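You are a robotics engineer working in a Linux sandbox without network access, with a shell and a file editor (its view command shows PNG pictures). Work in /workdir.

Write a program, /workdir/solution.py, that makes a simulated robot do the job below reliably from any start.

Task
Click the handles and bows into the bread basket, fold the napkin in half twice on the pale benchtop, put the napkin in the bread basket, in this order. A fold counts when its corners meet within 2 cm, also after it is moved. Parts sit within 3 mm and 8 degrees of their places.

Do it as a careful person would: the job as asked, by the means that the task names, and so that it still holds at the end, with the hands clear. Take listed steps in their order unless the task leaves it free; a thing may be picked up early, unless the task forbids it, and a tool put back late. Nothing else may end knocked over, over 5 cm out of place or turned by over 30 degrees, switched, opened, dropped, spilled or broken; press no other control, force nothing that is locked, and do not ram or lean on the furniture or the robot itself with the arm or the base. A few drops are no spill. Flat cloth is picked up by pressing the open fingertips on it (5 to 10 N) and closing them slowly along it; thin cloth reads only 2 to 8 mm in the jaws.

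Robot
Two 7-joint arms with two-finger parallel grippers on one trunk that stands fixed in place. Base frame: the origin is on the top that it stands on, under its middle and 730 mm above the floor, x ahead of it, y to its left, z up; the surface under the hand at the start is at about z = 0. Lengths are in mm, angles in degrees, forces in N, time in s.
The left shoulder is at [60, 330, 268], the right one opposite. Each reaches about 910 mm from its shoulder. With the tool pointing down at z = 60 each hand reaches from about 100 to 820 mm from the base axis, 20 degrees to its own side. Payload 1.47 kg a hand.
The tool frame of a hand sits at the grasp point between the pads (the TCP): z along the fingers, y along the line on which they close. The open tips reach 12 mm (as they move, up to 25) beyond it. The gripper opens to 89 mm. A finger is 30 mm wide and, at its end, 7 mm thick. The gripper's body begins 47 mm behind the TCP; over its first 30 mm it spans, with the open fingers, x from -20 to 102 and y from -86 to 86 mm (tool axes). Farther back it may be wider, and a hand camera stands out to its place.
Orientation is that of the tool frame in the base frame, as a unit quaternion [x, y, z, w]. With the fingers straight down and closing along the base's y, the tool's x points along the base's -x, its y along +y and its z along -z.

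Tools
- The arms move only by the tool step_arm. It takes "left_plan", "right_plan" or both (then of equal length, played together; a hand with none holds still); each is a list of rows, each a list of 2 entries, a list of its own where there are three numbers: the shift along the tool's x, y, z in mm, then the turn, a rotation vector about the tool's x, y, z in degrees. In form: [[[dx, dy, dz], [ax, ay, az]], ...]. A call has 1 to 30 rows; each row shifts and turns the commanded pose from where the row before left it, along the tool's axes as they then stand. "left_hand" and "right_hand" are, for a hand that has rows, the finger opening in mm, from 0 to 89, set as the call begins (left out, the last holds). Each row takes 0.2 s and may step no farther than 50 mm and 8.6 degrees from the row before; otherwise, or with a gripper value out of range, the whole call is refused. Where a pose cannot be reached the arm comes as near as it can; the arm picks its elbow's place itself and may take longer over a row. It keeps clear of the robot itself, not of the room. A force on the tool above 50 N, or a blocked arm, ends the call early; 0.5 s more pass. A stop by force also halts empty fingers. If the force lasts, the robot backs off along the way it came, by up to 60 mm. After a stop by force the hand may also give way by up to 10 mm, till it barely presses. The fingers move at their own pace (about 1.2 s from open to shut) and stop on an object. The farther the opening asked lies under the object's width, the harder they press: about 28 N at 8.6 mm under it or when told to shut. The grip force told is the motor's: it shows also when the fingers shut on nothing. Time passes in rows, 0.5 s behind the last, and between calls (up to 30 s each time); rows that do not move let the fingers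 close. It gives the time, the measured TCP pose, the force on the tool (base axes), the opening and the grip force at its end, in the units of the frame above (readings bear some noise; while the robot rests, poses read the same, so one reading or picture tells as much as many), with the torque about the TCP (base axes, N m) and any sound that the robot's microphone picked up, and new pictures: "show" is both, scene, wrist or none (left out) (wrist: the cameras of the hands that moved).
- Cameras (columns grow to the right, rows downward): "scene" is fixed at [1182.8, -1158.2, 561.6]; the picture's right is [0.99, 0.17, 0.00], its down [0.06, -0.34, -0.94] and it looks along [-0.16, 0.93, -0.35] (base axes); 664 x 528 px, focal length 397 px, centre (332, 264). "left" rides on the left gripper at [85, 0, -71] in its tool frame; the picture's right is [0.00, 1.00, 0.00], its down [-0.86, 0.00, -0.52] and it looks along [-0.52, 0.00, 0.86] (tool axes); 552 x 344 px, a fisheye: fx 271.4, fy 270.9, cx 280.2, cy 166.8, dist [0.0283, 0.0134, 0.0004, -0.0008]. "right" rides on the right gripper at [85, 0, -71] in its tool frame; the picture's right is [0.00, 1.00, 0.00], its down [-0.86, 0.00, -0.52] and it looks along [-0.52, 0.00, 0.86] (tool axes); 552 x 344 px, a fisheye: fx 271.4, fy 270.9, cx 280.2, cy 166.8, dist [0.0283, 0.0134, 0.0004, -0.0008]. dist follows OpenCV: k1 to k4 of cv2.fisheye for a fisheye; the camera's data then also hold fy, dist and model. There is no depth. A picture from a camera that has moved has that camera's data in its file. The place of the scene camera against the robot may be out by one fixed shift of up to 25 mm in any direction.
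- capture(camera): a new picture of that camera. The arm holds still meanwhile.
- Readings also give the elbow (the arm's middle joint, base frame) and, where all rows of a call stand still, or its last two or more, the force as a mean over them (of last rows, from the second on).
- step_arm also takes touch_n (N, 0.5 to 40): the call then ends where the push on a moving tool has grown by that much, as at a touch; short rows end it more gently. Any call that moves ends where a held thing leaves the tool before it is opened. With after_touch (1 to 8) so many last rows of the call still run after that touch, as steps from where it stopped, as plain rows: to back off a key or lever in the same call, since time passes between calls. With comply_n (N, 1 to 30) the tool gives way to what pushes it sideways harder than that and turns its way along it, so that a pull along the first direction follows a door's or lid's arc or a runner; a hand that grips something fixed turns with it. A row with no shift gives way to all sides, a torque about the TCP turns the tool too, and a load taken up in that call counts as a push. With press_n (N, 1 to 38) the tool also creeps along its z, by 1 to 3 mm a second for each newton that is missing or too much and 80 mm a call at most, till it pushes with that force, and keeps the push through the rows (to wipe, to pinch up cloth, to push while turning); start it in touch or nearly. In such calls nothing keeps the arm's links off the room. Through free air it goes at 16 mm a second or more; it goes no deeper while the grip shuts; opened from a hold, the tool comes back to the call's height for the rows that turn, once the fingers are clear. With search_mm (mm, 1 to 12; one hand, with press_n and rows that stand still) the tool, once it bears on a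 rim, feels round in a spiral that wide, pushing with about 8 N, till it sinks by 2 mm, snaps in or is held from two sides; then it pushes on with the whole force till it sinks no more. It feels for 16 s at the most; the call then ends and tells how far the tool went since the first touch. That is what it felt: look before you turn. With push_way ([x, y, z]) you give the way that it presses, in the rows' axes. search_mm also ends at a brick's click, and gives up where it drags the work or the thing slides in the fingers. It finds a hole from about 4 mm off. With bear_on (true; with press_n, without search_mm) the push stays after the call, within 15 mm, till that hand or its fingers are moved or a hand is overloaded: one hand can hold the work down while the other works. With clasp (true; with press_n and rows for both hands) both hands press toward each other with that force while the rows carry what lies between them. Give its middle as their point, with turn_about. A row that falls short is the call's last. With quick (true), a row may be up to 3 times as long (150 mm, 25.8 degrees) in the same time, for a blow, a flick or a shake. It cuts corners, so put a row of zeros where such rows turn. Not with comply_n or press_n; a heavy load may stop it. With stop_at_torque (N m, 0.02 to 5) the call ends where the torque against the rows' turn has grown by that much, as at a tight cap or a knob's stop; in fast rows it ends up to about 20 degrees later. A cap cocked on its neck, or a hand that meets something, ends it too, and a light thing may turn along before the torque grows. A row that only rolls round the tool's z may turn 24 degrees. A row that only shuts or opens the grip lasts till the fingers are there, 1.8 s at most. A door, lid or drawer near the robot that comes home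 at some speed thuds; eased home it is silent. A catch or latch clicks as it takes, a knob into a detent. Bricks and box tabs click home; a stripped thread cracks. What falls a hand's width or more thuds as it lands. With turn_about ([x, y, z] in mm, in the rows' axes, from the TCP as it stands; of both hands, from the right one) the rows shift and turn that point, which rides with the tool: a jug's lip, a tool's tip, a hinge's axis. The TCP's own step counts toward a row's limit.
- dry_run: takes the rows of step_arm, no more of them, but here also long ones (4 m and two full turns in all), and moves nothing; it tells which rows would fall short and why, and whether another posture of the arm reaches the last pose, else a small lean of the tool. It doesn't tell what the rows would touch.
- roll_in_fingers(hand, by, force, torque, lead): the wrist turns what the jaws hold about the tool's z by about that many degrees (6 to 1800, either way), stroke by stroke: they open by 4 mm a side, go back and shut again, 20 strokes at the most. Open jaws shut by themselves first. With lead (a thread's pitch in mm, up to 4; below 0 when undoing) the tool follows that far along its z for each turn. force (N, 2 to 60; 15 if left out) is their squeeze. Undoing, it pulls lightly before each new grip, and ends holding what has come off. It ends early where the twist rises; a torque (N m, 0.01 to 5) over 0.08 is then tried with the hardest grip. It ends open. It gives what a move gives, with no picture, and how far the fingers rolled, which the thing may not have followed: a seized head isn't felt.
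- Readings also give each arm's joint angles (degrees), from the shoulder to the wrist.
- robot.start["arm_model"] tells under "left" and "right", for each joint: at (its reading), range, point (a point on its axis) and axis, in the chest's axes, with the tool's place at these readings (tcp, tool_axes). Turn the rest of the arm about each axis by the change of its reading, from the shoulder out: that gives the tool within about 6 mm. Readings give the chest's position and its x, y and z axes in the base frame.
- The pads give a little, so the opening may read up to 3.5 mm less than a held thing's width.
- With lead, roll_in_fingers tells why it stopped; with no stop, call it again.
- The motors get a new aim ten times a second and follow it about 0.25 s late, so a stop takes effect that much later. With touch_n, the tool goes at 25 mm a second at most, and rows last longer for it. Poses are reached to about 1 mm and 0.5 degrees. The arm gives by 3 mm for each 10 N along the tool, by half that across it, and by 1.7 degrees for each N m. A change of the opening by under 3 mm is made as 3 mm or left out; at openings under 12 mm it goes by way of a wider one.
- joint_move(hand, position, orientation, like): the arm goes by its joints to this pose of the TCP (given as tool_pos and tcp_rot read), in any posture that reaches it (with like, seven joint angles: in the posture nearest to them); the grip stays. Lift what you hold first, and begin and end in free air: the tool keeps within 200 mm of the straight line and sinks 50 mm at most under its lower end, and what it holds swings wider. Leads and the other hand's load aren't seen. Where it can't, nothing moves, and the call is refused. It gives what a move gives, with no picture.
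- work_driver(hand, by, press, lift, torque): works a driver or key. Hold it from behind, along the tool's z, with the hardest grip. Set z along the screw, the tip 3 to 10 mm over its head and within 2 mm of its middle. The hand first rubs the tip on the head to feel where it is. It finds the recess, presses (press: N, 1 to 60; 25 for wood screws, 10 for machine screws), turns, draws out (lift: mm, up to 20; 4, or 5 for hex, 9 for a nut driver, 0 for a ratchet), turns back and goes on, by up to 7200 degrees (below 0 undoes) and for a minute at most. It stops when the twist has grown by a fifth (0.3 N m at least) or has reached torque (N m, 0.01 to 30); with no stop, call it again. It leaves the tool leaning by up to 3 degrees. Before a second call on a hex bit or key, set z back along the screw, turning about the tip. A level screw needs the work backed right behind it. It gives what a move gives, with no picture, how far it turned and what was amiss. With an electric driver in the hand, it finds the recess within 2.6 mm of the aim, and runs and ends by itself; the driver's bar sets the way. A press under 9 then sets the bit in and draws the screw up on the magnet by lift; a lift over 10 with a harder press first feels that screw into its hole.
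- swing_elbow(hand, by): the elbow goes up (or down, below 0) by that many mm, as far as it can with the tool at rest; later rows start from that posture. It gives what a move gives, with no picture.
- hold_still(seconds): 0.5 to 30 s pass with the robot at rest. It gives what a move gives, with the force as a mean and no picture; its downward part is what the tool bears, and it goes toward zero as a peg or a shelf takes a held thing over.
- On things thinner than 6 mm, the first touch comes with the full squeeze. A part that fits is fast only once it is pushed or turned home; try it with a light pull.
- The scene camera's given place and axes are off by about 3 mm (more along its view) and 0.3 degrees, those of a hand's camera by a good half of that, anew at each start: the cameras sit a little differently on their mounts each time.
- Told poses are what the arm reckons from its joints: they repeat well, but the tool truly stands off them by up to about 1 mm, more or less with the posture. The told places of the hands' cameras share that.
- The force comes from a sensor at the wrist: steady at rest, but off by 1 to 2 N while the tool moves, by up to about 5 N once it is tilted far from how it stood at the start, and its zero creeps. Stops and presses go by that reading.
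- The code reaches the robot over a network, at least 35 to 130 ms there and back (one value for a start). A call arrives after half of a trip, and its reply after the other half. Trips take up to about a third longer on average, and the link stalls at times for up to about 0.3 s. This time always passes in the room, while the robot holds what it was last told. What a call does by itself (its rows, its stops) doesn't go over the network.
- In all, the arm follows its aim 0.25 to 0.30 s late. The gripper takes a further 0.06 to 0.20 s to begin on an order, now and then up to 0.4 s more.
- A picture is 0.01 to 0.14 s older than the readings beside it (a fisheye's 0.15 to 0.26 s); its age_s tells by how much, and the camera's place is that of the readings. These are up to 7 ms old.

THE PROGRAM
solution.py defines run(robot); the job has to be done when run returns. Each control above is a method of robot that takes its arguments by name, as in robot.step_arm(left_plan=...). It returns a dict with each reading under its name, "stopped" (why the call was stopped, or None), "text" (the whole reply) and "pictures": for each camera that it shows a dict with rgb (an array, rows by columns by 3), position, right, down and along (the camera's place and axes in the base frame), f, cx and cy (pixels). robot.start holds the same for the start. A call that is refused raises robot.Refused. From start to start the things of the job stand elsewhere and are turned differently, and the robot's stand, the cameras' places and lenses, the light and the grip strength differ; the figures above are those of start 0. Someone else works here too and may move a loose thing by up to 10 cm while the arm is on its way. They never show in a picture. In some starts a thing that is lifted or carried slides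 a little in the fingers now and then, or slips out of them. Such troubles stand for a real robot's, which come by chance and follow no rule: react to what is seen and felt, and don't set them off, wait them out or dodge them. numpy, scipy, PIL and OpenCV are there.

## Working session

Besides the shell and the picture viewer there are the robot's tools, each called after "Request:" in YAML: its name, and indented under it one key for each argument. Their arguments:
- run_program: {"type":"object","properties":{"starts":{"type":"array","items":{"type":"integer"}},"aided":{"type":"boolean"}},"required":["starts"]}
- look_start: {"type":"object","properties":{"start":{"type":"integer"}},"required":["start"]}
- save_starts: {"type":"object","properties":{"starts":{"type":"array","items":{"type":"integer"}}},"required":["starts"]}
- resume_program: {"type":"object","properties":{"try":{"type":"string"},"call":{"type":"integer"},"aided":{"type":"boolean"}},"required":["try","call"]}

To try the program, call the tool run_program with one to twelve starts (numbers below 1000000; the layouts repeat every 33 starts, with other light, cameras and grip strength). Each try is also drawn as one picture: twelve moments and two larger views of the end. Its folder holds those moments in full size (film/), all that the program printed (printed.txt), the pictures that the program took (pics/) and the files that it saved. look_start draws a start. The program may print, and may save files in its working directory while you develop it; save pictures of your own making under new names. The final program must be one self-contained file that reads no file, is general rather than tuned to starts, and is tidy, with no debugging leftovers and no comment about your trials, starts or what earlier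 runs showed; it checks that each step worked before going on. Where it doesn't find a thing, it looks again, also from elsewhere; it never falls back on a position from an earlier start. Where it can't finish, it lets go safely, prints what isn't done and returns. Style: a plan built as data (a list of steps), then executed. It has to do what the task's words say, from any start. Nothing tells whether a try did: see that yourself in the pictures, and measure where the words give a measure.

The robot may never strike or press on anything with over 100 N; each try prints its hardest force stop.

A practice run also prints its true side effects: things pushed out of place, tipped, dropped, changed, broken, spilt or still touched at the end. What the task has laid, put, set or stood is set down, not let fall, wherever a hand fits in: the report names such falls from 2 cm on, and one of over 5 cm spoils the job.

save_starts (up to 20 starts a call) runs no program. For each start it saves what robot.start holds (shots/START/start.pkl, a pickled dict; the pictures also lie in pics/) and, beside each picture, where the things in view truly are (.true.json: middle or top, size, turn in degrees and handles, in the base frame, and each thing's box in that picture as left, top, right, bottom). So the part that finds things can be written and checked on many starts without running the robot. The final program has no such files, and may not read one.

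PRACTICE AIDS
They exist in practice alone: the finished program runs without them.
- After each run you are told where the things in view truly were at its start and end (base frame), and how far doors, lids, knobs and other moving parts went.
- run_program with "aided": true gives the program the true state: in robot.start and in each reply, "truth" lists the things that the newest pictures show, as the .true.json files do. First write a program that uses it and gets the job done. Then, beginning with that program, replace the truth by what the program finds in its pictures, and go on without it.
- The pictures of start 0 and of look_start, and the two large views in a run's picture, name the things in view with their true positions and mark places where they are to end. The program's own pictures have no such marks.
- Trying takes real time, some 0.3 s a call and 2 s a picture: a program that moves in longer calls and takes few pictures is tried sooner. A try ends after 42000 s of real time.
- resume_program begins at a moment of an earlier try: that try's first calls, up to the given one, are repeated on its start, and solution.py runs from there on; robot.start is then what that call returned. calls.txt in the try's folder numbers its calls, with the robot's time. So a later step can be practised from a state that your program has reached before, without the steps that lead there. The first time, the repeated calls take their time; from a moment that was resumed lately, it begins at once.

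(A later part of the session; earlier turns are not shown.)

```bash
cd /workdir && cat dev/old_napkin.py
```

```text
# ---------------------------------------------------------------- handling the napkin

NARROW_PINCH = 32         # takes the top layer
WIDE_PINCH = 55           # takes all layers
ONE_LAYER, TWO_LAYERS = 1.0, 2.3      # the least that the jaws read on a pleat
INSET = 16                # of a pinch at a corner: from the side hem ...
LIP = 25                  # ... and from the hem that its ridge runs along
HELD_SPAN = NAPKIN - 2 * INSET
HEM_AT = 35               # how far from the bench's edge the front hem is laid
# Ways of both hands, as depths from the bench's edge and heights. Drawn over the edge, a hem can't tuck under.
HANGING = [(130, 300)]
OVER_THE_EDGE = [(70, 430), (-25, 390), (-25, 265), (90, 225)]
LAYING_OUT = [(HEM_AT + 205, 130), (HEM_AT + 270, 55)]
DOUBLING_BACK = [(HEM_AT + 230, 110), (HEM_AT + 110, 100)]
# Ways of one hand, as distances from the middle of the finished square toward its last fold, and heights.
LAYING_SQUARE = [(-135, 170), (-125, 150), (-85, 135), (25, 45), (50, 34)]
OVER_THE_RIM = [(-160, 215), (-160, 150), (-90, 135), (-10, 105), (35, 55), (52, 40)]


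class Pinch(NamedTuple):
    p: np.ndarray
    ridge: float          # heading of the pleat, with the bulk of the cloth to its left; it forms best along the weave
    width: float = NARROW_PINCH

    def pose(self, flip):
        return Pose(at_height(self.p, tip_depth(self.width)), pointing(self.ridge + flip))


def corner_pinch(corner, toward):
    """The pinch at a corner, along that hem of it which leads toward a point."""
    side = np.sign(wrap(heading(toward - corner.p) - corner.inward))
    along, inward = corner.inward + 45 * side, corner.inward - 45 * side
    return Pinch(corner.p + INSET * way(along) + LIP * way(inward), inward - 90)


def leaning(arm, pose, axis, leans=(0, -15, 15, -30, 30, -45, 45)):
    """The pose tilted about an axis as far as eases the arm."""
    poses = {lean: Pose(pose.p, turn(lean * axis) @ pose.R) for lean in leans}
    return poses[min(poses, key=lambda lean: arm.strain(poses[lean]) + (lean / 28) ** 2)]


class NapkinWork:
    """Spreads the napkin, folds it twice and lays it in the basket."""

    def __init__(self, scene):
        self.scene, self.rig = scene, scene.rig
        self.left, self.right = self.rig.arms
        self.cloth = self.hem = self.nose = None

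    # ---- looking

    def look(self, distance=430, shifts=(-110, 0, 110)):
        """Finds the napkin as it lies now; gives the views."""
        for farther in (0, 40, 90):
            target = at_height(self.scene.napkin_at, 0)
            views = self.rig.look(target, distance + farther, shifts)
            self.cloth = Cloth(views, level(target, self.scene.yaw))
            self.scene.napkin_at = self.cloth.middle
            if self.cloth.whole:
                break
        return views

    def lower_corner(self, arm, inward):
        """The corner of the lower layer that a hand's camera sees on the bench in front of the hand."""
        area = self.scene.area
        expected = area.to_base([np.sign(area.to_own(arm.pose.p)[0]) * NAPKIN / 2, HEM_AT, 0])
        cloth = Cloth([self.rig.see(arm)], level(expected, self.scene.yaw), (330, 220))
        return next((corner for corner in cloth.corners() if corner.score > 0.85 and apart(corner.p, expected) < 60
                     and abs(wrap(corner.inward - self.scene.yaw - inward)) < 22), None)

    # ---- pinching

    def take(self, grips, least=ONE_LAYER):
        """Presses the open fingertips on the cloth and shuts them; grips holds a pose and a width by arm."""
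        rig = self.rig
        for arm, (pose, width) in grips.items():
            rig.reach(arm, pose.shifted(50 * UP), opening=width)
            rig.glide(arm, pose.shifted(-4 * UP), stride=5, touch_n=4)
        for arm, (pose, width) in grips.items():
            for wider in (0, 12):
                if wider:
                    rig.wait(arm, 2, opening=width)
                    rig.reach(arm, pose.shifted(25 * UP), opening=width + wider)
                    rig.glide(arm, pose.shifted(-8 * UP), stride=5, touch_n=4)
                rig.wait(arm, 2, press_n=8)
                rig.wait(arm, 2, opening=0, press_n=8)
                rig.glide(arm, arm.pose.shifted(8 * UP))
                if arm.opening > least:
                    break
            else:
                raise Setback("the fingers did not get hold of the napkin")
        self.carry({arm: [arm.pose.shifted(20 * UP)] for arm in grips}, stride=10)

    def carry(self, paths, stride=22, **options):
        stopped = self.rig.glide_all(paths, stride=stride, **options)
        if min(arm.opening for arm in paths) < ONE_LAYER:
            raise Setback("the napkin has left the fingers")
        if stopped and "touch_n" not in options:
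            raise Setback(f"the napkin could not be carried: {stopped}")

    def let_go(self, arms, opening=36, **options):
        self.rig.play({arm: [STILL] * 2 for arm in arms}, opening=opening, **options)
        self.rig.glide_all({arm: [arm.pose.shifted(70 * UP)] for arm in arms}, stride=20)

    def put_down(self):
        """After a setback: lays whatever hangs from the fingers on the work area."""
        area = self.scene.area
        holding = [arm for arm in self.rig.arms if ONE_LAYER / 2 < arm.opening < 15]
        if holding and max(arm.pose.p[2] for arm in holding) > 75:
            middle = np.mean([arm.pose.p for arm in holding], 0)
            shift = at_height(area.to_base([0, 190, 0]) - middle, 0)
            self.rig.glide_all({arm: [arm.pose.lifted_to(max(middle[2], 200)), arm.pose.shifted(shift).lifted_to(200),
                                      arm.pose.shifted(shift).lifted_to(60)] for arm in holding}, stride=22)
            self.scene.napkin_at = area.to_base([0, 150, 0])
        if holding:
            self.let_go(holding)

    def fits(self, poses, opening, margin=5):
        return all(room(pose, opening, self.scene.boxes) > margin for pose in poses)

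    # ---- with both hands

    def abreast(self, facings, span, stops, frame=None):
        """Poses of both hands side by side over the work area; stops are depths and heights."""
        frame, paths = frame or self.scene.area, {}
        for arm, side in ((self.left, 1), (self.right, -1)):
            poses = [frame.carrying(Pose(np.array([side * span / 2, depth, z]), pointing(facings[arm]))) for depth, z in stops]
            paths[arm] = [leaning(arm, pose, frame.R[:, 0]) for pose in poses]
            while not self.fits(paths[arm][-1:], 40):
                paths[arm][-1] = paths[arm][-1].shifted(8 * UP)
        return paths

    def plan_pair(self, first, second, stops):
        """The cost of the best way for both hands to pinch two places and bring them abreast, and that way."""
        area, options = self.scene.area, [(np.inf, None)]
        span = apart(first.p, second.p)
        onward = {facing: self.abreast({self.left: facing, self.right: facing}, HELD_SPAN, stops) for facing in (0, 180)}
        for pinches in (first, second), (second, first):
            twist = wrap(self.scene.yaw - heading(pinches[0].p - pinches[1].p))
            middle = (pinches[0].p + pinches[1].p) / 2
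            rolled_over = sum(abs(wrap(pinch.ridge + twist - self.scene.yaw)) < 90 for pinch in pinches)
            for flips in itertools.product((0, 180), (0, 180)) if abs(twist) < 125 else ():
                paths, facings = {}, {}
                for arm, pinch, flip in zip(self.rig.arms, pinches, flips):
                    pose = pinch.pose(flip)
                    facings[arm] = 180 * (abs(wrap(pinch.ridge + flip + twist - self.scene.yaw)) > 90)
                    halfway = turn([0, 0, twist / 2])
                    centre = at_height((middle + area.to_base([0, 130, 0])) / 2, 200)
                    paths[arm] = [pose.lifted_to(LOW_TRAVEL_Z), pose, pose.lifted_to(90),
                                  Pose(centre + halfway @ (pinch.p - middle), halfway @ pose.R)]
                if not self.fits([path[1] for path in paths.values()], NARROW_PINCH):
                    continue
                for arm, hang in self.abreast(facings, min(span, HELD_SPAN), HANGING).items():
                    paths[arm] += hang
                strain = self.rig.strain({arm: path + onward[facings[arm]][arm] for arm, path in paths.items()})
                options.append((strain + (twist / 100) ** 2 + rolled_over, (paths, facings)))
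        return min(options, key=lambda option: option[0])

    def approach(self, paths):
        """Brings both hands over their pinches; tells whether they got there."""
        try:
            self.rig.travel_all({arm: path[1:] for arm, path in paths.items()})
        except Setback:
            return False
        return self.rig.can_glide({arm: path[1:] for arm, path in paths.items()})

    def hang(self, pairs, stops):
        """Hangs the napkin taut between the best pair of pinches; gives the hands' facings and span, if they reach one."""
        plans = [(*self.plan_pair(first, second, stops), worth) for worth, first, second in pairs]
        plans = sorted((plan for plan in plans if plan[0] < 18), key=lambda plan: plan[0] - plan[2] / 8)
        paths, facings = next((plan for _, plan, _ in plans if self.approach(plan[0])), (None, None))
        if paths is None:
            return None
        self.take({arm: (path[1], NARROW_PINCH) for arm, path in paths.items()})
        self.carry({arm: path[2:] for arm, path in paths.items()}, stride=28)
        self.carry(self.abreast(facings, 300, HANGING), stride=5, touch_n=4)
        return facings, apart(self.left.pose.p, self.right.pose.p) - 6

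    def lay_out(self, facings, span):
        self.carry(self.abreast(facings, span, OVER_THE_EDGE + LAYING_OUT))
        self.let_go(self.rig.arms, 45)
        self.scene.napkin_at = self.scene.area.to_base([0, HEM_AT + NAPKIN / 2, 0])

    # ---- with one hand

    def take_single(self, pinches, route, least=ONE_LAYER):
        """Takes the napkin at the first handy one of some pinches; route gives the choices of onward poses."""
        options = []
        for rank, pinch in enumerate(pinches):
            for arm, flip in itertools.product(self.rig.arms, (0, 180)):
                pose = pinch.pose(flip)
                if self.fits([pose], pinch.width) and np.isfinite(arm.strain(pose)):
                    for cost, onward in route(arm, pose):
                        if self.fits(between(pose, *onward), 30):
                            strain = arm.strain(pose.lifted_to(LOW_TRAVEL_Z), pose, *onward)
                            options.append((strain + cost + 3 * rank, arm, pinch, pose, onward))
        for strain, arm, pinch, pose, onward in sorted(options, key=lambda option: option[0])[:8]:
            if np.isfinite(strain) and self.rig.try_travel(arm, pose, *onward):
                self.take({arm: (pose, pinch.width)}, least)
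                return arm, onward
        raise Setback("no hand can take the napkin where it lies")

    def draw_near(self, corners):
        """Drags the napkin by one pinch to where both hands reach it."""
        area, cloth = self.scene.area, self.cloth
        high = 0 if self.scene.basket_gap(cloth.middle) > 0 else 380

        def route(arm, pose):
            own = area.to_own(pose.p)
            side = 1 if own[0] <= area.to_own(cloth.middle)[0] + 60 else -1
            stops = [pose.p + (15 + high) * UP, area.to_base([np.clip(own[0], -110, 110), 45, 45 + high]),
                     area.to_base([side * 125, 60, 40])]
            twist = wrap(heading(stops[2] - stops[1]) - heading(pose.p - cloth.middle)) / 2
            for spin in (twist, 0):
                yield 0, [Pose(p, turn([0, 0, spin * i / 2]) @ pose.R) for i, p in enumerate(stops)]

        front = area.to_base([0, -300, 0])
        pinches = [(apart(corner.p, front) - 60, corner_pinch(corner, cloth.middle)) for corner in corners]
        pinches += [(apart(p, front), cloth.pinch_near(p)) for p in cloth.outline[::len(cloth.outline) // 8]]
        arm, onward = self.take_single([pinch for _, pinch in sorted(pinches, key=lambda item: item[0])], route)
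        self.carry({arm: onward})
        self.let_go([arm])
        self.scene.napkin_at = area.to_base([0, 130, 0])

    # ---- steps

    def spread(self):
        """Opens the napkin out, round after round, till a straight hem with both its corners faces the front."""
        for _ in range(5):
            views = self.look()
            corners = agreeing([Cloth([view], self.cloth.plan.frame) for view in views])
            self.hem = front_hem(self.cloth, corners, self.scene.area)
            if self.hem is not None:
                return
            pairs = pinch_pairs(self.cloth, corners, self.scene.area)
            hold = self.hang([pair for pair in pairs[:3] if pair[0] >= 0.7 * pairs[0][0]], OVER_THE_EDGE + LAYING_OUT)
            if hold:
                self.lay_out(*hold)
            else:
                self.draw_near(corners)

    def fold_once(self):
        """Hangs the napkin from its front corners, lays half of it down and doubles the rest back over that."""
        left, right = self.hem
        hold = self.hang([(0, corner_pinch(left, right.p), corner_pinch(right, left.p))], OVER_THE_EDGE + DOUBLING_BACK)
        if not hold:
            self.draw_near(self.hem)
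            raise Setback("the hands do not reach both corners")
        facings, span = hold
        for _ in range(2 if abs(span - HELD_SPAN) < 14 else 0):
            self.carry(self.abreast(facings, span, OVER_THE_EDGE + DOUBLING_BACK))
            left, right = self.lower_corner(self.left, 135), self.lower_corner(self.right, 45)
            if left and right and abs(apart(left.p, right.p) - NAPKIN + 4) < 16:
                hem = level(at_height(left.p + right.p, 0) / 2, heading(left.p - right.p))
                self.carry(self.abreast(facings, span, [(LIP + 25, 85), (LIP + 3, 31)], hem), stride=14)
                self.rig.play({arm: [STILL] * 4 for arm in self.rig.arms}, press_n=3)
                self.let_go(self.rig.arms, press_n=3)
                self.scene.napkin_at = hem.to_base([0, NAPKIN / 4, 0])
                return
        self.lay_out(facings, span)
        raise Setback("the napkin does not hang square")

    def fold_again(self):
        """Lifts the doubled napkin by its middle, so that its halves fall together, and lays it on its side."""
        strip, area = self.cloth.rectangle(self.scene.yaw)[0], self.scene.area

        def route(arm, pose):
            for nose in (180, 0):
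                square = area.carrying(level([55 * way(nose)[0], 125, 0], nose))
                R = turn([0, 0, wrap(self.scene.yaw - heading(strip.R[:, 0]))]) @ pose.R
                yield nose == 0, [pose.lifted_to(170)] + [Pose(square.to_base([x, 0, z]), R) for x, z in LAYING_SQUARE]

        arm, onward = self.take_single([Pinch(strip.p, heading(strip.R[:, 1]), WIDE_PINCH)], route, TWO_LAYERS)
        self.carry({arm: onward[:2]}, stride=15)
        self.rig.wait(arm, 3)
        self.carry({arm: onward[2:]}, stride=15)
        self.let_go([arm], 34)
        self.nose = heading(onward[-1].p - onward[1].p)
        self.scene.napkin_at = onward[-1].p - 50 * way(self.nose)

    def put_in_basket(self):
        """Takes the folded napkin by its last fold and draws it into the basket over the front rim."""
        square, size = self.cloth.rectangle(self.nose)
        basket = self.scene.basket.carrying(level([0, 0, 0], 90))

        def route(arm, pose):
            R = turn([0, 0, wrap(heading(basket.R[:, 0]) - heading(square.R[:, 0]))]) @ pose.R
            aside = -15 * R[:, 0]
            yield 0, [pose.lifted_to(150)] + [Pose(basket.to_base([x, 0, z]) + aside, R) for x, z in OVER_THE_RIM]

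        pinch = Pinch(square.to_base([size[0] / 2 - 24, 0, 0]), heading(square.R[:, 1]), WIDE_PINCH)
        arm, onward = self.take_single([pinch], route, TWO_LAYERS)
        self.carry({arm: onward[:2]}, stride=18)
        self.rig.wait(arm, 3)
        self.carry({arm: onward[2:]}, stride=14)
        self.let_go([arm], 34)
        self.scene.napkin_at = basket.p

    def check_hem(self):
        if self.hem is None:
            raise Setback("the napkin would not open out")

    def check_in_basket(self):
        self.check_shape(NAPKIN / 2, NAPKIN / 2, heading(self.scene.basket.R[:, 0]))
        if self.scene.basket_gap(self.cloth.outline).max() > -10:
            raise Setback("the napkin is not well inside the basket")

    def check_shape(self, length, width, yaw):
        """Makes sure that the napkin lies as a full rectangle of this size."""
        self.look(330, (-60, 60))
        _, size = self.cloth.rectangle(yaw)
        if np.abs(size - [length, width]).max() > 15 or self.cloth.area < 0.9 * size.prod():
            raise Setback(f"the napkin measures {size.round()} and is not folded square")


def agreeing(cloths):
    """The corners that two or more views show at the same place, low on the bench; best first."""
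    sightings = [(corner, cloth.eye) for cloth in cloths for corner in cloth.corners()]
    found = []
    for first, _ in sorted(sightings, key=lambda sighting: -sighting[0].score):
        same = [(corner, eye) for corner, eye in sightings if corner.parity == first.parity
                and abs(wrap(corner.inward - first.inward)) < 20 and apart(corner.p, first.p) < 18]
        if len(same) > 1 and all(apart(first.p, corner.p) > 25 for corner in found):
            corners, eyes = zip(*same)
            p, miss = meeting(np.array(eyes), [corner.p for corner in corners])
            inward = first.inward + np.mean([wrap(corner.inward - first.inward) for corner in corners])
            score = np.mean([corner.score for corner in corners]) - 0.004 * max(0, p[2] - 5)
            if miss < 4 and score > 0.9:
                found.append(Corner(at_height(p, 0), inward, first.parity, score))
    return found


def meeting(eyes, points):
    """The point nearest to the lines from some eyes through some points, and how far it misses them."""
    across = [np.eye(3) - np.outer(ray, ray) for ray in unit(np.array(points) - eyes)]
    p = np.linalg.solve(sum(across), sum(A @ eye for A, eye in zip(across, eyes)))
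    return p, max(norm(A @ (p - eye)) for A, eye in zip(across, eyes))


def front_hem(cloth, corners, area):
    """The left and right corner of a hem that lies straight and faces the front, if there is one."""
    for left, right in itertools.permutations(corners, 2):
        along = heading(left.p - right.p)
        hem = np.linspace(left.p, right.p, 20)
        if (left.parity != right.parity and abs(apart(left.p, right.p) - NAPKIN + 4) < 16
                and abs(wrap(along - heading(area.R[:, 0]))) < 50
                and max(abs(wrap(left.inward - along - 135)), abs(wrap(right.inward - along - 45))) < 20
                and apart(hem[:, None], cloth.outline).min(1).max() < 25):
            return left, right
    return None


def pinch_pairs(cloth, corners, area):
    """Worth and pinches of the pairs to hang the napkin from, best first: the longer a hem they span, the better."""
    pairs = []
    for a, b in itertools.combinations(corners, 2):
        if a.parity != b.parity and apart(a.p, b.p) > 110:
            pairs.append((NAPKIN * min(a.score, b.score) ** 8, corner_pinch(a, b.p), corner_pinch(b, a.p)))
    for corner, side in itertools.product(corners, (-1, 1)):
        along, inward = way(corner.inward + 45 * side), way(corner.inward - 45 * side)
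        steps = np.arange(10, NAPKIN, 4)
        run = steps[np.argmin(np.r_[cloth.covers(corner.p + steps[:-1, None] * along + 22 * inward), False])]
        end = cloth.pinch_near(corner.p + (run - INSET) * along)
        if apart(end.p, corner.p) > 130:
            pairs.append((0.8 * run * corner.score ** 8, corner_pinch(corner, end.p), end))
    if cloth.area > 0.6 * NAPKIN ** 2:
        # A flaw in the front hem of a flat napkin falls out when it hangs from a side.
        pairs = [(worth * (1 - 0.6 * abs(unit(a.p - b.p) @ area.R[:, 0]) ** 2), a, b) for worth, a, b in pairs]
    far = apart(cloth.outline[::4, None], cloth.outline[::4])
    ends = [cloth.pinch_near(cloth.outline[4 * i]) for i in np.unravel_index(far.argmax(), far.shape)]
    pairs.append((0, *ends))
    return sorted(pairs, key=lambda pair: -pair[0])
```

```bash
cd /workdir && for f in dev/dbg.py dev/ts.py dev/nlog.py dev/g2.py dev/mock.py dev/off.py mk.sh lp.sh /tmp/a.py /tmp/b.py /tmp/t.py; do echo "#### $f"; cat $f; done; ls runs
```

```text
#### dev/dbg.py
# ---- dev helpers
import pickle, time
np.set_printoptions(precision=1,suppress=True,linewidth=170)
def extra(l):
    return [x[:200] for x in l['text'].split('\n') if not x.startswith(('left_','right_','t:','chest')) and 'joints allow' not in x and 'stops so far' not in x]
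def say(arm,tag=''):
    l=arm.rig.reply
    print(tag,arm.name[0],'t',l['t'],'p',arm.pose.p,'F',arm.force,'o',arm.opening,'g',arm.read('gripper_force'),extra(l) or '')
def true_bench(truth):
    t=[t for t in truth if t['name']=='pale benchtop'][0]
    f=level(t['top'],t['yaw']); return level(f.to_base([0,-400,0]),t['yaw'])
def find(truth,name): return [t for t in truth if t['name']==name]
def true_basket(truth):
    t=[t for t in truth if t['name']=='bread basket' and 'centre' in t][0]
    return level(at_height(t['centre'],0),t['yaw'])
def nap(rig,cam='scene',tag='',quiet=False):
    for c in [cam,'scene','right','left']:
        T=rig.robot.capture(camera=c)['truth']; t=find(T,'napkin')
        if t: break
    t=t[0]; c=np.array(t['own_corners'])
    if not quiet: print('  NAP',tag,rig.bench.to_own(c).round().astype(int).tolist(),'open',t['lies_open'],'top',t['top_z'],'sides',norm(c-np.roll(c,-1,0)).round().astype(int).tolist())
    return c
def lookdown(rig,target,h=430,arms=None,alone=True):
    best=None
    for arm in arms or rig.arms:
        for y in range(0,360,30):
            R=pointing(y,-31); c=np.array([target[0],target[1],h])+way(y)*h*0.25
            P=Pose(c-R@[85,0,-71],R); s=arm.strain(P)
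            if best is None or s<best[0]: best=(s,arm,P)
    rig.travel(best[1],best[2],alone=alone); return best[1]
MODEL={'left': {'at': [27.25, 6.54, 11.41, 88.71, -1.3, 84.89, -141.3], 'range': [[-175.0, 175.0], [-116.0, 118.0], [-175.0, 175.0], [-3.0, 181.0], [-175.0, 175.0], [-95.0, 178.0], [-175.0, 175.0]], 'point': [[60.0, 330.0, 0.0], [60.0, 330.0, 0.0], [89.7, 314.7, 291.1], [130.4, 282.1, 285.3], [403.1, 65.8, 331.9], [403.1, 65.8, 331.9], [462.4, 18.3, 234.9]], 'axis': [[0.0, 0.0, -1.0], [0.4579, 0.889, 0.0], [-0.1012, 0.0521, -0.9935], [0.6235, 0.7815, -0.0225], [-0.7773, 0.6227, 0.0892], [0.6252, 0.7804, 0.0], [0.0001, -0.0001, 1.0]], 'slides': [False, False, False, False, False, False, False], 'tcp': [462.4, 18.3, 85.1], 'tool_axes': [[-1.0, 0.0, 0.0001], [0.0, 1.0, 0.0001], [-0.0001, 0.0001, -1.0]]}, 'right': {'at': [-62.59, -25.86, 42.03, 118.72, 17.11, 81.45, 153.72], 'range': [[-175.0, 175.0], [-116.0, 118.0], [-175.0, 175.0], [-3.0, 181.0], [-175.0, 175.0], [-95.0, 178.0], [-175.0, 175.0]], 'point': [[60.0, -330.0, 0.0], [60.0, -330.0, 0.0], [1.2, -216.5, 263.7], [48.5, -231.5, 280.7], [372.5, -365.2, 303.2], [372.5, -365.2, 303.2], [440.7, -398.8, 206.2]], 'axis': [[0.0, 0.0, 1.0], [0.8878, 0.4603, 0.0], [-0.2008, 0.3873, 0.8998], [0.3821, 0.8767, -0.2921], [0.8876, -0.4362, -0.1482], [0.4409, 0.8975, -0.0011], [0.0, -0.0012, -1.0]], 'slides': [False, False, False, False, False, False, False], 'tcp': [440.7, -399.0, 56.4], 'tool_axes': [[-1.0, -0.0021, 0.0], [-0.0021, 1.0, -0.0012], [0.0, -0.0012, -1.0]]}}
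def resumed(robot,bench=None):
    robot.start.setdefault('arm_model',MODEL)
    if 'left_tool_pos' not in robot.start:
        r=robot.hold_still(seconds=0.5); r.pop('pictures',None); robot.start.update(r)
    rig=Rig(robot)
    T=sum([robot.capture(camera=c)['truth'] for c in ('scene','left','right')],[]) if bench is None else None
    rig.bench=true_bench(T) if bench is None else level(level(bench[:2]+[0],bench[2]).to_base([0,-400,0]),bench[2])
    return rig
LOG=[]
def hook(rig):
    cap=rig.robot.capture
    def see(arm):
        r=cap(camera=arm.name); rig.truth=r.get('truth'); rig.pic=r['pictures'][arm.name]; return View(rig.pic)
    rig.see=see
def keep(rig,tag,**kw):
    LOG.append(dict(tag=tag,pic=rig.pic,truth=rig.truth,t=rig.reply['t'],bench=tuple(rig.bench),**kw)); pickle.dump(LOG,open('log.pkl','wb'))
def tc(rig,tag=None):
    t=find(rig.truth,'napkin')[0]; c=np.array(t['own_corners'])
    if tag: print('  NAP',tag,rig.bench.to_own(c).round().astype(int).tolist(),t['lies_open'],'top',t['top_z'],'sides',norm(c-np.roll(c,-1,0)).round().astype(int).tolist())
    return c
_call=Rig.call
def _loud(self,control,**a):
    r=_call(self,control,**a)
    if r['stopped'] and not (a.get('touch_n') and 'as was asked' in str(r['stopped'])): print('   !!',control,r['t'],r['stopped'][:150])
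    return r
Rig.call=_loud
def guarded(fn):
    def run(robot):
        try: fn(robot)
        except Exception as e:
            import traceback; print('EXC',repr(e)[:200],[(f.name,f.lineno) for f in traceback.extract_tb(e.__traceback__)[1:]])
    return run
#### dev/ts.py
class TrueScene:
    def __init__(self,rig,T,handles=False):
        self.rig=rig; self.basket=true_basket(T); b=find(T,'handle board'); self.board=level(at_height(b[0]['centre'],0),b[0]['yaw']) if b else rig.bench.carrying(level([-320,160,0],0))
        self.napkin_at=np.array(find(T,'napkin')[0]['centre'],float) if find(T,'napkin') else rig.bench.to_base([0,330,0]); self.yaw=heading(rig.bench.R[:,0]); self.area=rig.bench
        k=self.basket
        self.boxes=[Box(self.board.lifted_to(11),(130,60,11))]+[Box(k.carrying(level(turn([0,0,a])@[117.5,0,23],a)),(7.5,125,23)) for a in(0,90,180,270)]
        self.boxes+=[Box(k.carrying(level([x,0,73],0)),(7,47,28)) for x in(-117.5,117.5)]+[Box(k.carrying(level([0,117.5,54],0)),(95,11,9))]
    def basket_gap(self,p): return np.abs(self.basket.to_own(p)[...,:2]).max(-1)-125
def fullstart(robot):
    rig=Rig(robot); T=robot.start['truth']; rig.bench=true_bench(T); import sys; sys.stdout=open('log.txt','w',buffering=1)
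    cap=robot.capture
    def see(arm):
        r=cap(camera=arm.name); rig.truth=r.get('truth'); rig.pic=r['pictures'][arm.name]; keep(rig,'v',o=arm.opening); return View(rig.pic,arm.opening)
    rig.see=see
    return rig,TrueScene(rig,T)
def which(rig,p):
    if not find(rig.truth,"napkin"): return "?"
    c=tc(rig); d=apart(c,p); return f'c{d.argmin()}:{d.min():.0f}'
#### dev/nlog.py
def gaps(c):
    d=norm(c[:,None]-c); return d[np.triu_indices(4,1)].round().astype(int).tolist()
def wrapm(obj,name,after=None,before=None):
    f=getattr(obj,name)
    def g(*a,**k):
        if before: before(*a,**k)
        r=f(*a,**k)
        if after: after(r,*a,**k)
        return r
    setattr(obj,name,g)
def napkin_log(N):
    rig=N.rig; G=globals()
    def tru():
        try: c=tc(rig); return f"t{rig.reply['t']:.0f} "+str(rig.bench.to_own(c).round().astype(int).tolist()).replace(' ','')+' d'+str(gaps(c)).replace(' ','')
        except IndexError: return 'not in truth'
    wrapm(N,'look',lambda r,*a: print('  NAP',tru(),'area %.2f'%(N.cloth.area/NAPKIN**2),'rect',N.cloth.rectangle(N.scene.yaw)[1].round()))
    ag=G['agreeing']
    def lag(cl):
        cs=ag(cl); print('   seen',[(which(rig,c.p),round(float(c.score),3)) for c in cs]); return cs
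    G['agreeing']=lag
    wrapm(N,'pinch',lambda r,a,p,w: print('   pinch',a.name[0],which(rig,p.p),rig.bench.to_own(p.p)[:2].round(),a.opening))
    wrapm(N,'let_go',None,lambda arms,o=34,rise=70: rise==20 and print('   bad pinch',arms[0].opening))
    wrapm(N,'ways_abreast',lambda r,*k: r or print('   no way'))
    wrapm(N,'approach',lambda r,*k: r or print('   approach failed'))
    wrapm(N,'trailing_corner',lambda r,h: print('   tail',len(r),'hand',rig.bench.to_own(h.pose.p)[:2].round(),tru()))
#### dev/g2.py
@guarded
def run(robot):
    rig,scene=fullstart(robot); N=NapkinWork(scene); napkin_log(N)
    plan=[s._replace(tries=1) for s in napkin_steps(N)]
    print('LEFT',[s.goal for s in execute(plan)],rig.reply['t'])
#### dev/mock.py
exec(open('/workdir/dev/off.py').read()); exec(open('/workdir/dev/dbg.py').read()); exec(open('/workdir/dev/ts.py').read())
import json,copy
class Mock:
    class Refused(Exception): pass
    def __init__(self,n):
        self.start=pickle.load(open(f'/workdir/shots/{n}/start.pkl','rb'))
        self.T=[];
        for f in sorted(glob.glob(f'/workdir/shots/{n}/**/*.true.json',recursive=True)):
            for t in json.load(open(f))['things']:
                if not any(t['name']==o['name'] and t.get('centre',t.get('top'))==o.get('centre',o.get('top')) for o in self.T): self.T.append(t)
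        self.s={k:v for k,v in self.start.items() if k!='pictures'}; self.rig=None; self.grip=2.0; self.calls=0
    def setq(self,arm,q):
        P=arm.chain(q)[0]; self.s[arm.name+'_joint angles']=np.degrees(q).tolist()
    def setp(self,arm,P):
        self.s[arm.name+'_tool_pos']=P.p.tolist(); self.s[arm.name+'_tcp_rot']=Rotation.from_matrix(P.R).as_quat().tolist()
    def out(self): self.s['stopped']=None; self.s['text']=''; self.calls+=1; return dict(self.s)
    def step_arm(self,**a):
        for arm in self.rig.arms:
            P=arm.pose; q=arm.joints
            for sh,sp in a.get(arm.name+'_plan',[]):
                P=Pose(P.to_base(sh),P.R@turn(sp)); q2=arm.solve(P,q)
                if q2 is None: print('   MOCK unreachable',arm.name,self.rig.bench.to_own(P.p).round())
                else: q=q2
            self.setp(arm,P); self.setq(arm,q)
            if arm.name+'_hand' in a: self.s[arm.name+'_opening']=max(a[arm.name+'_hand'],self.grip)
        self.s['t']+=0.5+0.2*max(len(a.get(n+'_plan',[])) for n in('left','right'))
        return self.out()
    def joint_move(self,hand,position,orientation,like):
        arm=[a for a in self.rig.arms if a.name==hand][0]
        self.setp(arm,Pose(np.array(position),Rotation.from_quat(orientation).as_matrix())); self.setq(arm,np.radians(like)); self.s['t']+=2.5; return self.out()
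    def dry_run(self,**a): return {'text':''}
    def hold_still(self,**a): return self.out()
def mock(n):
    m=Mock(n); rig=Rig(m); m.rig=rig; rig.bench=true_bench(m.T); rig.see=lambda arm:None
    return m,rig,TrueScene(rig,m.T)
#### dev/off.py
import pickle,glob,sys,os
exec(''.join(open(f'/workdir/src/{f}').read() for f in sorted(os.listdir('/workdir/src')) if f[0]<'y' and f.endswith('.py')))
sys.path.insert(0,'/workdir'); from mont import mont
np.set_printoptions(precision=1,suppress=True,linewidth=170)
def pairs_of(run):
    L=[l for l in pickle.load(open(run+'/log.pkl','rb')) if l['tag']=='v']
    return list(zip(L[::3],L[1::3],L[2::3]))
def truec(l):
    t=[x for x in l['truth'] if x['name']=='napkin']
    return np.array(t[0]['own_corners']) if t else None
def ortho(ls,size=(440,440),cell=1.35,at=(0,190)):
    B=Pose(*ls[0]['bench']); P=Plan(B.carrying(level([*at,2],180)),size,cell)
    im=P.draw([View(l['pic'],l.get('o',89)) for l in ls])[0].astype(np.uint8)[::-1,::-1][::-1,:,::-1][:,:].copy()
    im=P.draw([View(l['pic'],l.get('o',89)) for l in ls])[0].astype(np.uint8)[...,::-1].copy()
    c=truec(ls[-1])
    if c is not None:
        for i,k in enumerate(P.index(c).astype(int)): cv2.circle(im,tuple(k),5,[(0,0,255),(0,200,0),(255,0,255),(0,255,255)][i],1)
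    return im[:,::-1].copy()
#### mk.sh
#!/bin/bash
cd /workdir; cat src/[a-y]_*.py "$@" > solution.py; python3 -m py_compile solution.py
#### lp.sh
#!/bin/bash
# lp.sh N cols scale [run] : montage of last N wrist pictures of the last run
d=${4:-$(ls -dt /workdir/runs/* | head -1)}; cd $d/pics; python3 /workdir/mont.py /tmp/m.png $2 $3 $(ls *left.png *right.png 2>/dev/null| sort | tail -$1)
#### /tmp/a.py
exec(open('/workdir/dev/off.py').read())
ims=[];labs=[]
for r in sys.argv[1:]:
    r,*k=r.split(':'); L=[l for l in pickle.load(open('/workdir/runs/'+r+'/log.pkl','rb')) if l['tag']=='v']
    G=[[L[0]]]
    for l in L[1:]:
        if l['t']-G[-1][-1]['t']<3: G[-1].append(l)
        else: G.append([l])
    G=[p for p,n in zip(G,G[1:]+[None]) if n is None or n[0]['t']-p[-1]['t']>10]
    for i,p in enumerate(G):
        if not k or str(i) in k[0].split(','): ims.append(ortho(p)); labs.append(f'{r[4:]} t{p[-1]["t"]:.0f}')
mont(ims,'/tmp/m.png',4,1,labs)
#### /tmp/b.py
exec(open('/workdir/dev/off.py').read())
ims=[];labs=[]
for a in sys.argv[1:]:
    r,t=a.split(':'); t=float(t)
    L=[l for l in pickle.load(open('/workdir/runs/'+r+'/log.pkl','rb')) if l['tag']=='v' and t-3<l['t']<t+1]
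    ims.append(ortho(L,(400,260),0.65,(0,120))); labs.append(a[4:])
mont(ims,'/tmp/m.png',2,1,labs)
#### /tmp/t.py
exec(open('/workdir/dev/off.py').read())
def height(views,p,radius=14):
    patch=Plan(level(at_height(p,0),0),(2*radius,2*radius),1.0).points
    zs=np.arange(-4,40,0.5); sc=[]
    for z in zs:
        ims=[log_ratio(v.sample(patch+z*UP),2,0).ravel() for v in views if v.sample(patch+z*UP,v.free).min()>0.9]
        ims=[unit(i-i.mean()) for i in ims]
        sc.append(np.mean([a@b for a,b in itertools.combinations(ims,2)]) if len(ims)>1 else -1)
    return zs[np.argmax(sc)],max(sc)
rows=[]
for r in sorted(glob.glob('/workdir/runs/03[3-7]_*')):
    if not os.path.exists(r+'/log.pkl'): continue
    L=[l for l in pickle.load(open(r+'/log.pkl','rb')) if l['tag']=='v']
    G=[[L[0]]]
    for l in L[1:]:
        if l['t']-G[-1][-1]['t']<3: G[-1].append(l)
        else: G.append([l])
    for g in G:
        c=truec(g[-1])
        if len(g)!=3 or c is None: continue
        V=[View(l['pic'],l.get('o',89)) for l in g]; fr=level(at_height(c.mean(0),0),0)
        try: cs=agreeing([Cloth([v],fr) for v in V])
        except Setback: continue
        for k in cs:
            d=apart(c,k.p); h=[height(V,k.p+x*way(k.inward)) for x in (22,40)]
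            rows.append((r[-12:],g[0]['t']<25,int(d.argmin()),d.min(),k.score,h[0][0],h[1][0],h[0][1]))
pickle.dump(rows,open('/tmp/rows.pkl','wb'))
for r in rows:
    if r[1]: print(r[0],f'c{r[2]}:{r[3]:.0f} s{r[4]:.3f} h {r[5]} {r[6]} {r[7]:.2f}',end=' | ')
A=np.array([r[3:] for r in rows if not r[1]]); t=A[:,0]<8
print('\ntrue',t.sum(),np.percentile(A[t,1:],[10,25,50,75,90],axis=0).round(3).tolist()); f=A[:,0]>15; print('false',f.sum(),np.percentile(A[f,1:],[10,25,50,75,90],axis=0).round(3).tolist())
002_start1
004_start0
005_start0
006_start0
007_start0
008_start0
009_start0
010_start0
011_start0
012_start1
012_start13
012_start14
012_start19
012_start21
012_start4
013_start14
013_start17
013_start18
013_start2
013_start20
013_start22
013_start26
013_start29
013_start3
013_start5
013_start6
013_start7
014_start2
014_start26
014_start3
014_start6
015_start0
015_start14
015_start17
015_start20
016_start0
016_start14
016_start17
016_start18
016_start20
016_start4
017_start14
017_start17
017_start2
017_start20
017_start26
017_start3
018_start2
019_start14
019_start17
019_start18
019_start20
019_start26
019_start3
019_start6
019_start9
020_start0
020_start14
020_start20
020_start4
021_start2
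022_start2
023_start2
024_start2
025_start2
026_start2
027_start2
028_start2
029_start2
030_start2
031_start2
032_start2
033_start13
033_start14
033_start17
033_start2
033_start20
033_start4
034_start13
034_start14
034_start17
034_start2
035_start13
035_start14
035_start17
035_start2
035_start20
035_start4
036_start17
036_start2
036_start20
036_start4
037_start14
037_start17
037_start2
037_start20
```

```bash
cd /workdir && cat dev/m2.py; tail -5 runs/024_start2/calls.txt | cut -c1-200; sed -n 44,48p runs/024_start2/calls.txt | cut -c1-200; cat runs/029_start2/printed.txt | cut -c1-250 | head -20
```

```text
def run(robot):
    rig=Rig(robot); T=robot.start['truth']; rig.bench=true_bench(T)
    L,R=rig.arms
    rig.park(L); rig.park(R)
    B=Pose(rig.bench.to_base([310,215,0]),rig.bench.R); by=heading(B.R[:,0])
    log=open('dry.txt','w')
    for arm in (R,L):
      o=rig.other(arm); rig.park(arm)
      if apart(o.base,B.p)<450:
        y=heading(o.base-B.p); 
        rel=wrap(y-by); rel=np.clip(rel,-160,-15) if rel<0 else (-15 if rel<90 else -165)
        y=by+rel
        try: rig.swing_to(o,Pose(o.base+480*way(y)+300*UP,pointing(y+180))); print('park',o.name,wrap(y),o.read('joint angles'))
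        except Setback as e: print(e)
      else: rig.park(o)
      if apart(arm.base,B.p)>800: continue
      y=heading(B.p-arm.base); r=np.clip(apart(B.p,arm.base)-100,330,450)
      try: rig.swing_to(arm,Pose(arm.base+r*way(y)+200*UP,pointing(y+180)))
      except Setback as e: print(e)
      for name,loc in [('b',[-70,117.5,64]),('b',[0,117.5,64]),('b',[70,117.5,64]),('h',[-117.5,0,104]),('h',[117.5,0,104])]:
        out=[]
        for y in (90,270):
          for lean in (0,12,24,-15,-30):
            P=Pose(B.to_base(loc),pointing(by+y,lean))
            t=robot.dry_run(**{arm.name+'_plan':rig.rows({arm:[P.lifted_to(200),P]},4000,360)[arm]})['text']
            log.write(f'{arm.name} {loc} {y} {lean} {t}\n')
            out.append('Y' if 'fall short' not in t else 'y' if 'another posture of the arm reaches' in t else '.')
          out.append(' ')
        print(arm.name[0],name,loc[:2],'r',int(apart(B.to_base(loc),arm.base)),''.join(out))
50 100.3 s capture
51 102.2 s step_arm
52 102.3 s capture
53 102.4 s capture
54 102.5 s capture
44 96.1 s capture
45 96.2 s capture
46 96.3 s capture
47 100.0 s step_arm
48 100.1 s capture
  NAP down 106.3 [[163, 25, 14], [168, 63, 1], [-140, 65, 1], [-133, 31, 7]] 0.49 top 25.0 
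 l t 108.0 p [400.3  89.8  28.3] F [ 0.1  0.1 -0.1] o 1.9 g 7.9 
 r t 108.0 p [ 596.5 -107.2   28.9] F [-0.2  0.   0.3] o 1.9 g 27.8 
  NAP opened 109.6 [[163, 22, 9], [166, 46, 3], [-139, 48, 1], [-134, 29, 3]] 0.5 top 22.0 
 l t 109.6 p [400.3  89.6  27.1] F [ 0.1  0.3 -0.2] o 35.9 g 0.0 
 r t 109.6 p [ 596.6 -107.3   28. ] F [-0.2  0.1 -0. ] o 35.9 g 0.1 
  NAP wiped 111.5 [[163, 4, 4], [165, 29, 2], [-139, 31, 1], [-134, 13, 3]] 0.5 top 23.0 
 l t 111.5 p [412.2 101.2  26. ] F [-0.4 -0.3  3.1] o 36.3 g 0.7 
 r t 111.5 p [608.3 -94.6  27.2] F [-0.7 -0.6  3.3] o 35.9 g 0.2 
  NAP up 114.6 [[163, 4, 6], [165, 30, 4], [-136, 30, 1], [-134, 13, 3]] 0.5 top 22.0 
```

```bash
cd /workdir && cat dev/m3.py; cat dev/f5.py
```

```text
def run(robot):
    rig=Rig(robot); T=robot.start['truth']; rig.bench=true_bench(T); L,R=rig.arms; by=heading(rig.bench.R[:,0])
    rng=np.random.default_rng(int(abs(robot.start['right_tool_pos'][0])*10)); D=[]
    W=lambda u,v,z: rig.bench.to_base([u,v,z])
    def rand_pose(arm,lo,hi):
        for i in range(200):
            p=W(rng.uniform(lo,hi),rng.uniform(20,300),rng.uniform(170,260)); P=arm.easiest(p,rng.uniform(0,360))
            if arm.strain(P)<1.5: return P
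    for it in range(10):
        X=rig.arms[it%2]; Y=rig.other(X); s=1 if X is L else -1
        try:
            rig.park(X)
            if it<4: rig.park(Y)
            else:
                P=rand_pose(Y,*sorted((-s*200,-s*20)))
                if P is None: continue
                rig.swing_to(Y,P)
            P=rand_pose(X,*sorted((s*130,s*330))) if it>=4 else rand_pose(X,-150,300)
            if P is None: continue
            rig.swing_to(X,P)
        except Setback as e: continue
        for k in range(22):
            c=[Y.base,np.zeros(3)][k%2] if it<4 else Y.pose.p
            g=at_height(c+rng.normal(0,45,3),rng.uniform(30,330) if it<4 else c[2]+rng.uniform(-100,100))
            G=Pose(g,turn([0,0,rng.uniform(-50,50)])@X.pose.R)
            t=robot.dry_run(**{X.name+'_plan':rig.rows({X:[G]},25,360)[X][:30]})['text']
            D.append(dict(X=X.name,qx=X.read('joint angles'),qy=Y.read('joint angles'),P=tuple(X.pose),G=tuple(G),n=len(rig.rows({X:[G]},25,360)[X]),text=t))
    pickle.dump(D,open('dry.pkl','wb')); print(len(D))

@guarded
def run(robot):
    rig=resumed(robot,[276,-247,135]); L,R=rig.arms; B=rig.bench; by=heading(B.R[:,0]); L.parked=True
    W=lambda u,v,z=0:B.to_base([u,v,z]); e=B.R[:,0]
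    for back,w in ((32,55),(14,55),(25,70)):
        c=B.to_own(snap(rig,'before',['right'])); nose=c[:,0].mean()-150; v=c[:,1].mean()+68
        P=Pose(W(nose+back,v,25),pointing(by+90)); rig.travel(R,P); print(back,w); wpinch(rig,R,P,w); snap(rig,'pinched',['right'])
        at=lambda u,z:Pose(W(u,v,z),P.R)
        rig.glide(R,at(nose+back+80,160),at(110,170),stride=15); rig.call('hold_still',seconds=1); snap(rig,'hang',['right'])
        rig.glide(R,at(100,145),at(60,130),at(-45,45),at(-70,34),stride=15); snap(rig,'laid',['right'])
        rig.wait(R,2,opening=34); rig.glide(R,R.pose.lifted_to(170),stride=15)
    snap(rig,'up',['right'])
```

```bash
cd /workdir && ls runs/029_start2 runs/034_start2; for r in 025 026 027 028; do echo == $r; cut -c1-130 runs/${r}_start2/printed.txt | grep NAP | head -12; done; cat dev/f1.py dev/f2.py dev/f3.py | cut -c1-230; grep -n "" runs/034_start*/log.txt | cut -c1-200 | tail -22
```

```text
runs/029_start2:
calls.txt
film
film.png
pics
printed.txt
solution.py

runs/034_start2:
calls.txt
film
film.png
log.pkl
log.txt
pics
printed.txt
solution.py
== 025
  NAP down 104.4 [[154, 75, 1], [153, 75, 3], [-151, 73, 1], [-124, 66, 9]] 0.47 top 28.0 
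  NAP opened 106.2 [[154, 75, 1], [155, 73, 3], [-151, 67, 6], [-124, 57, 10]] 0.47 top 27.0 
  NAP up 109.3 [[154, 75, 1], [155, 73, 3], [-151, 68, 4], [-124, 58, 9]] 0.47 top 27.0 
== 026
  NAP half 101.0 [[162, 37, 1], [153, 240, 57], [-153, 244, 59], [-141, 54, 4]] 0.69 top 82.0 
  NAP back 103.2 [[162, 37, 1], [155, 139, 50], [-152, 140, 48], [-141, 54, 4]] 0.53 top 73.0 
  NAP down 105.9 [[158, 31, 1], [151, 52, 1], [-149, 44, 1], [-141, 50, 1]] 0.41 top 30.0 
  NAP opened 107.8 [[158, 25, 1], [153, 49, 2], [-149, 34, 5], [-140, 44, 4]] 0.42 top 32.0 
  NAP up 110.7 [[160, 27, 1], [153, 50, 2], [-150, 35, 2], [-140, 44, 1]] 0.42 top 32.0 
  NAP pinched 130.1 [[157, 32, 1], [141, 54, 3], [-144, 45, 4], [-140, 45, 3]] 0.4 top 28.0 
  NAP hang 134.8 [[95, 130, 1], [42, 80, 23], [-32, 33, 17], [-62, 126, 3]] 0.18 top 176.0 
  NAP laid 139.0 [[61, 116, 1], [-8, 74, 4], [-85, 17, 3], [-74, 132, 1]] 0.26 top 34.0 
  NAP up 143.4 [[62, 115, 1], [-6, 73, 4], [-84, 17, 3], [-74, 133, 1]] 0.26 top 34.0 
== 027
  NAP half 101.4 [[162, 39, 10], [156, 259, 72], [-156, 264, 74], [-136, 32, 3]] 0.76 top 96.0 
  NAP back 103.8 [[162, 37, 8], [156, 136, 65], [-155, 138, 64], [-136, 32, 3]] 0.53 top 88.0 
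  NAP down 106.3 [[163, 37, 7], [157, 59, 16], [-153, 61, 15], [-136, 32, 3]] 0.47 top 40.0 
  NAP opened 108.4 [[163, 35, 2], [158, 49, 8], [-153, 49, 2], [-136, 30, 3]] 0.48 top 28.0 
  NAP up 111.1 [[163, 35, 2], [158, 49, 8], [-153, 49, 2], [-136, 30, 3]] 0.48 top 28.0 
== 028
def run(robot):
    rig=resumed(robot,[276,-247,135]); L,R=rig.arms; B=rig.bench; by=heading(B.R[:,0])
    c=snap(rig,'start')
    P=front_pinch(rig,c)
    W=lambda u,v,z:B.to_base([u,v,z]); s={L:1,R:-1}; half=136
    def at(v,z,lean=0): return {a:Pose(W(s[a]*half,v,z),turn(lean*B.R[:,0])@pointing(by+90+90*s[a])) for a in(L,R)}
    rig.travel_all({a:[P[a]] for a in (L,R)}); pinch(rig,R,P[R],w=32,top=20)
    rig.glide(R,R.pose.lifted_to(32).shifted(-35*B.R[:,0]-25*B.R[:,1]),stride=10)
    c=snap(rig,'dragged'); P=front_pinch(rig,c); pinch(rig,L,P[L],w=32,top=20)
    snap(rig,'pinched'); print(apart(L.pose.p,R.pose.p))
    rig.glide_all({a:[at(100,100)[a],at(70,335,-8)[a],at(10,335,-8)[a]] for a in(L,R)},stride=25); say(L);say(R)
    rig.call('hold_still',seconds=1.5); snap(rig,'hang',('left','right','scene'))
    rig.glide_all({a:[at(40,300)[a],at(190,165)[a]] for a in(L,R)},stride=20); snap(rig,'half',('left','right','scene'))
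    rig.glide_all({a:[at(120,95)[a]] for a in(L,R)},stride=20); c=snap(rig,'back',('left','right','scene'))
def trial(rig,arm,p,yaw,w,f=7,steps=(0,),pre=0):
    P=Pose(at_height(p,tip_depth(w)),pointing(yaw))
    if not np.isfinite(arm.strain(P)) or arm.strain(P)>arm.strain(Pose(P.p,pointing(yaw+180))): P=Pose(P.p,pointing(yaw+180))
    if apart(arm.pose.p,p)>200 or norm(turn_of(arm.pose.R.T@P.R))>100: rig.travel(arm,P)
    rig.reach(arm,P.shifted(UP*25),opening=w)
    rig.glide(arm,P.shifted(-4*UP),stride=5,touch_n=4)
    z=arm.pose.p[2]; t=rig.reply['t']
    if pre: rig.wait(arm,pre,press_n=f)
    for o in steps: rig.wait(arm,2,opening=o,press_n=f)
    o=arm.opening; dt=rig.reply['t']-t; z2=arm.pose.p[2]; F=arm.force
    rig.glide(arm,arm.pose.lifted_to(45),stride=10); o2=arm.opening; rig.see(arm)
    rig.glide(arm,arm.pose.lifted_to(z),stride=10); rig.wait(arm,2,press_n=4); rig.wait(arm,2,opening=w+2,press_n=4); rig.glide(arm,arm.pose.lifted_to(55))
    return f'z{z:.1f} {z2:.1f} F{F} dt{dt:.1f} {o}->{o2}'
@guarded
def run(robot):
    rig=resumed(robot,[276,-247,135]); L,R=rig.arms; B=rig.bench; by=heading(B.R[:,0]); arm=R
    W=lambda u,v,z=0:B.to_base([u,v,z]); rig.park(L)
    for u,v,d,w,f,pre in [(-95,120,90,50,7,3),(80,120,90,60,7,3),(-10,120,90,44,10,3),(-95,50,90,60,10,3),(80,50,90,50,10,3),(-10,50,90,70,7,3),(-60,85,0,50,7,3),(50,85,0,60,7,3)]:
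        print(u,v,d,w,f,trial(rig,arm,W(u,v),by+d,w,f,pre=pre))
    c=snap(rig,'end',['right'])
@guarded
def run(robot):
    rig=resumed(robot,[276,-247,135]); L,R=rig.arms; B=rig.bench; by=heading(B.R[:,0])
    W=lambda u,v,z:B.to_base([u,v,z]); s={L:1,R:-1}; half=139; v0=34
    def at(v,z,lean=0): return {a:Pose(W(11+s[a]*half,v,z),turn(lean*B.R[:,0])@pointing(by+90+90*s[a])) for a in(L,R)}
    rig.glide_all({a:[at(v0+55,55)[a],at(v0+40,33)[a]] for a in(L,R)},stride=15); snap(rig,'down')
    rig.play({a:[STILL]*4 for a in (L,R)},press_n=3); say(L); say(R)
    rig.play({a:[STILL]*2 for a in (L,R)},opening=36,press_n=3); snap(rig,'opened'); say(L); say(R)
    rig.glide_all({a:[a.pose.shifted(-17*B.R[:,1])] for a in (L,R)},stride=5,press_n=3); snap(rig,'wiped'); say(L); say(R)
    rig.glide_all({a:[a.pose.lifted_to(170)] for a in (L,R)},stride=15); c=snap(rig,'up')
runs/034_start17/log.txt:23:   pair c3:16 c1:29 inf
runs/034_start17/log.txt:24:   pair c0:31 c1:29 inf
runs/034_start17/log.txt:25:   pair c3:29 c0:30 2.7
runs/034_start17/log.txt:26:   take [('l', 'c0:30', [121.0, 89.0]), ('r', 'c3:29', [-100.0, 112.0])] [7.2, 1.5]
runs/034_start17/log.txt:27:  NAP t280 [[122, 298, 2], [136, 67, 1], [-151, 84, 26], [-153, 254, 1]] 0.75 top 29.0 sides [231, 289, 172, 278]
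runs/034_start17/log.txt:28:   seen [('c1:4', 0.97), ('c0:39', 0.94)]
runs/034_start2/log.txt:1:  NAP t21 [[-122, 225, 1], [-91, 294, 1], [52, 484, 1], [-128, 379, 1]] 0.3 top 45.0 sides [76, 237, 208, 154]
runs/034_start2/log.txt:2:   seen [('c2:4', 0.99), ('c3:3', 0.98), ('c0:2', 0.96), ('c0:78', 0.92)]
runs/034_start2/log.txt:3:   pair c2:32 c3:27 inf
runs/034_start2/log.txt:4:   pair c3:28 c0:30 6.1
runs/034_start2/log.txt:5:   pair c2:32 c1:57 inf
runs/034_start2/log.txt:6:   approach failed
runs/034_start2/log.txt:7:   take [('l', 'c0:57', [-65.0, 231.0])] [2.2]
runs/034_start2/log.txt:8:  NAP t65 [[100, 16, 1], [66, 78, 1], [-11, 319, 1], [-47, 116, 1]] 0.3 top 34.0 sides [70, 253, 206, 178]
runs/034_start2/log.txt:9:   seen [('c2:5', 0.99), ('c3:2', 0.98), ('c0:3', 0.97)]
runs/034_start2/log.txt:10:   pair c2:29 c3:28 inf
runs/034_start2/log.txt:11:   pair c3:28 c0:29 0.6
runs/034_start2/log.txt:12:   pair c0:29 c2:78 1.6
runs/034_start2/log.txt:13:   take [('l', 'c0:29', [108.0, 44.0]), ('r', 'c3:28', [-38.0, 143.0])] [1.9, 1.9]
runs/034_start2/log.txt:14:  NAP t133 [[149, 266, 15], [151, 46, 2], [-155, 37, 3], [-146, 290, 5]] 0.85 top 24.0 sides [220, 306, 253, 297]
runs/034_start2/log.txt:15:   seen [('c2:2', 0.98), ('c3:31', 0.94), ('c1:7', 0.93)]
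runs/034_start2/log.txt:16:READY
```

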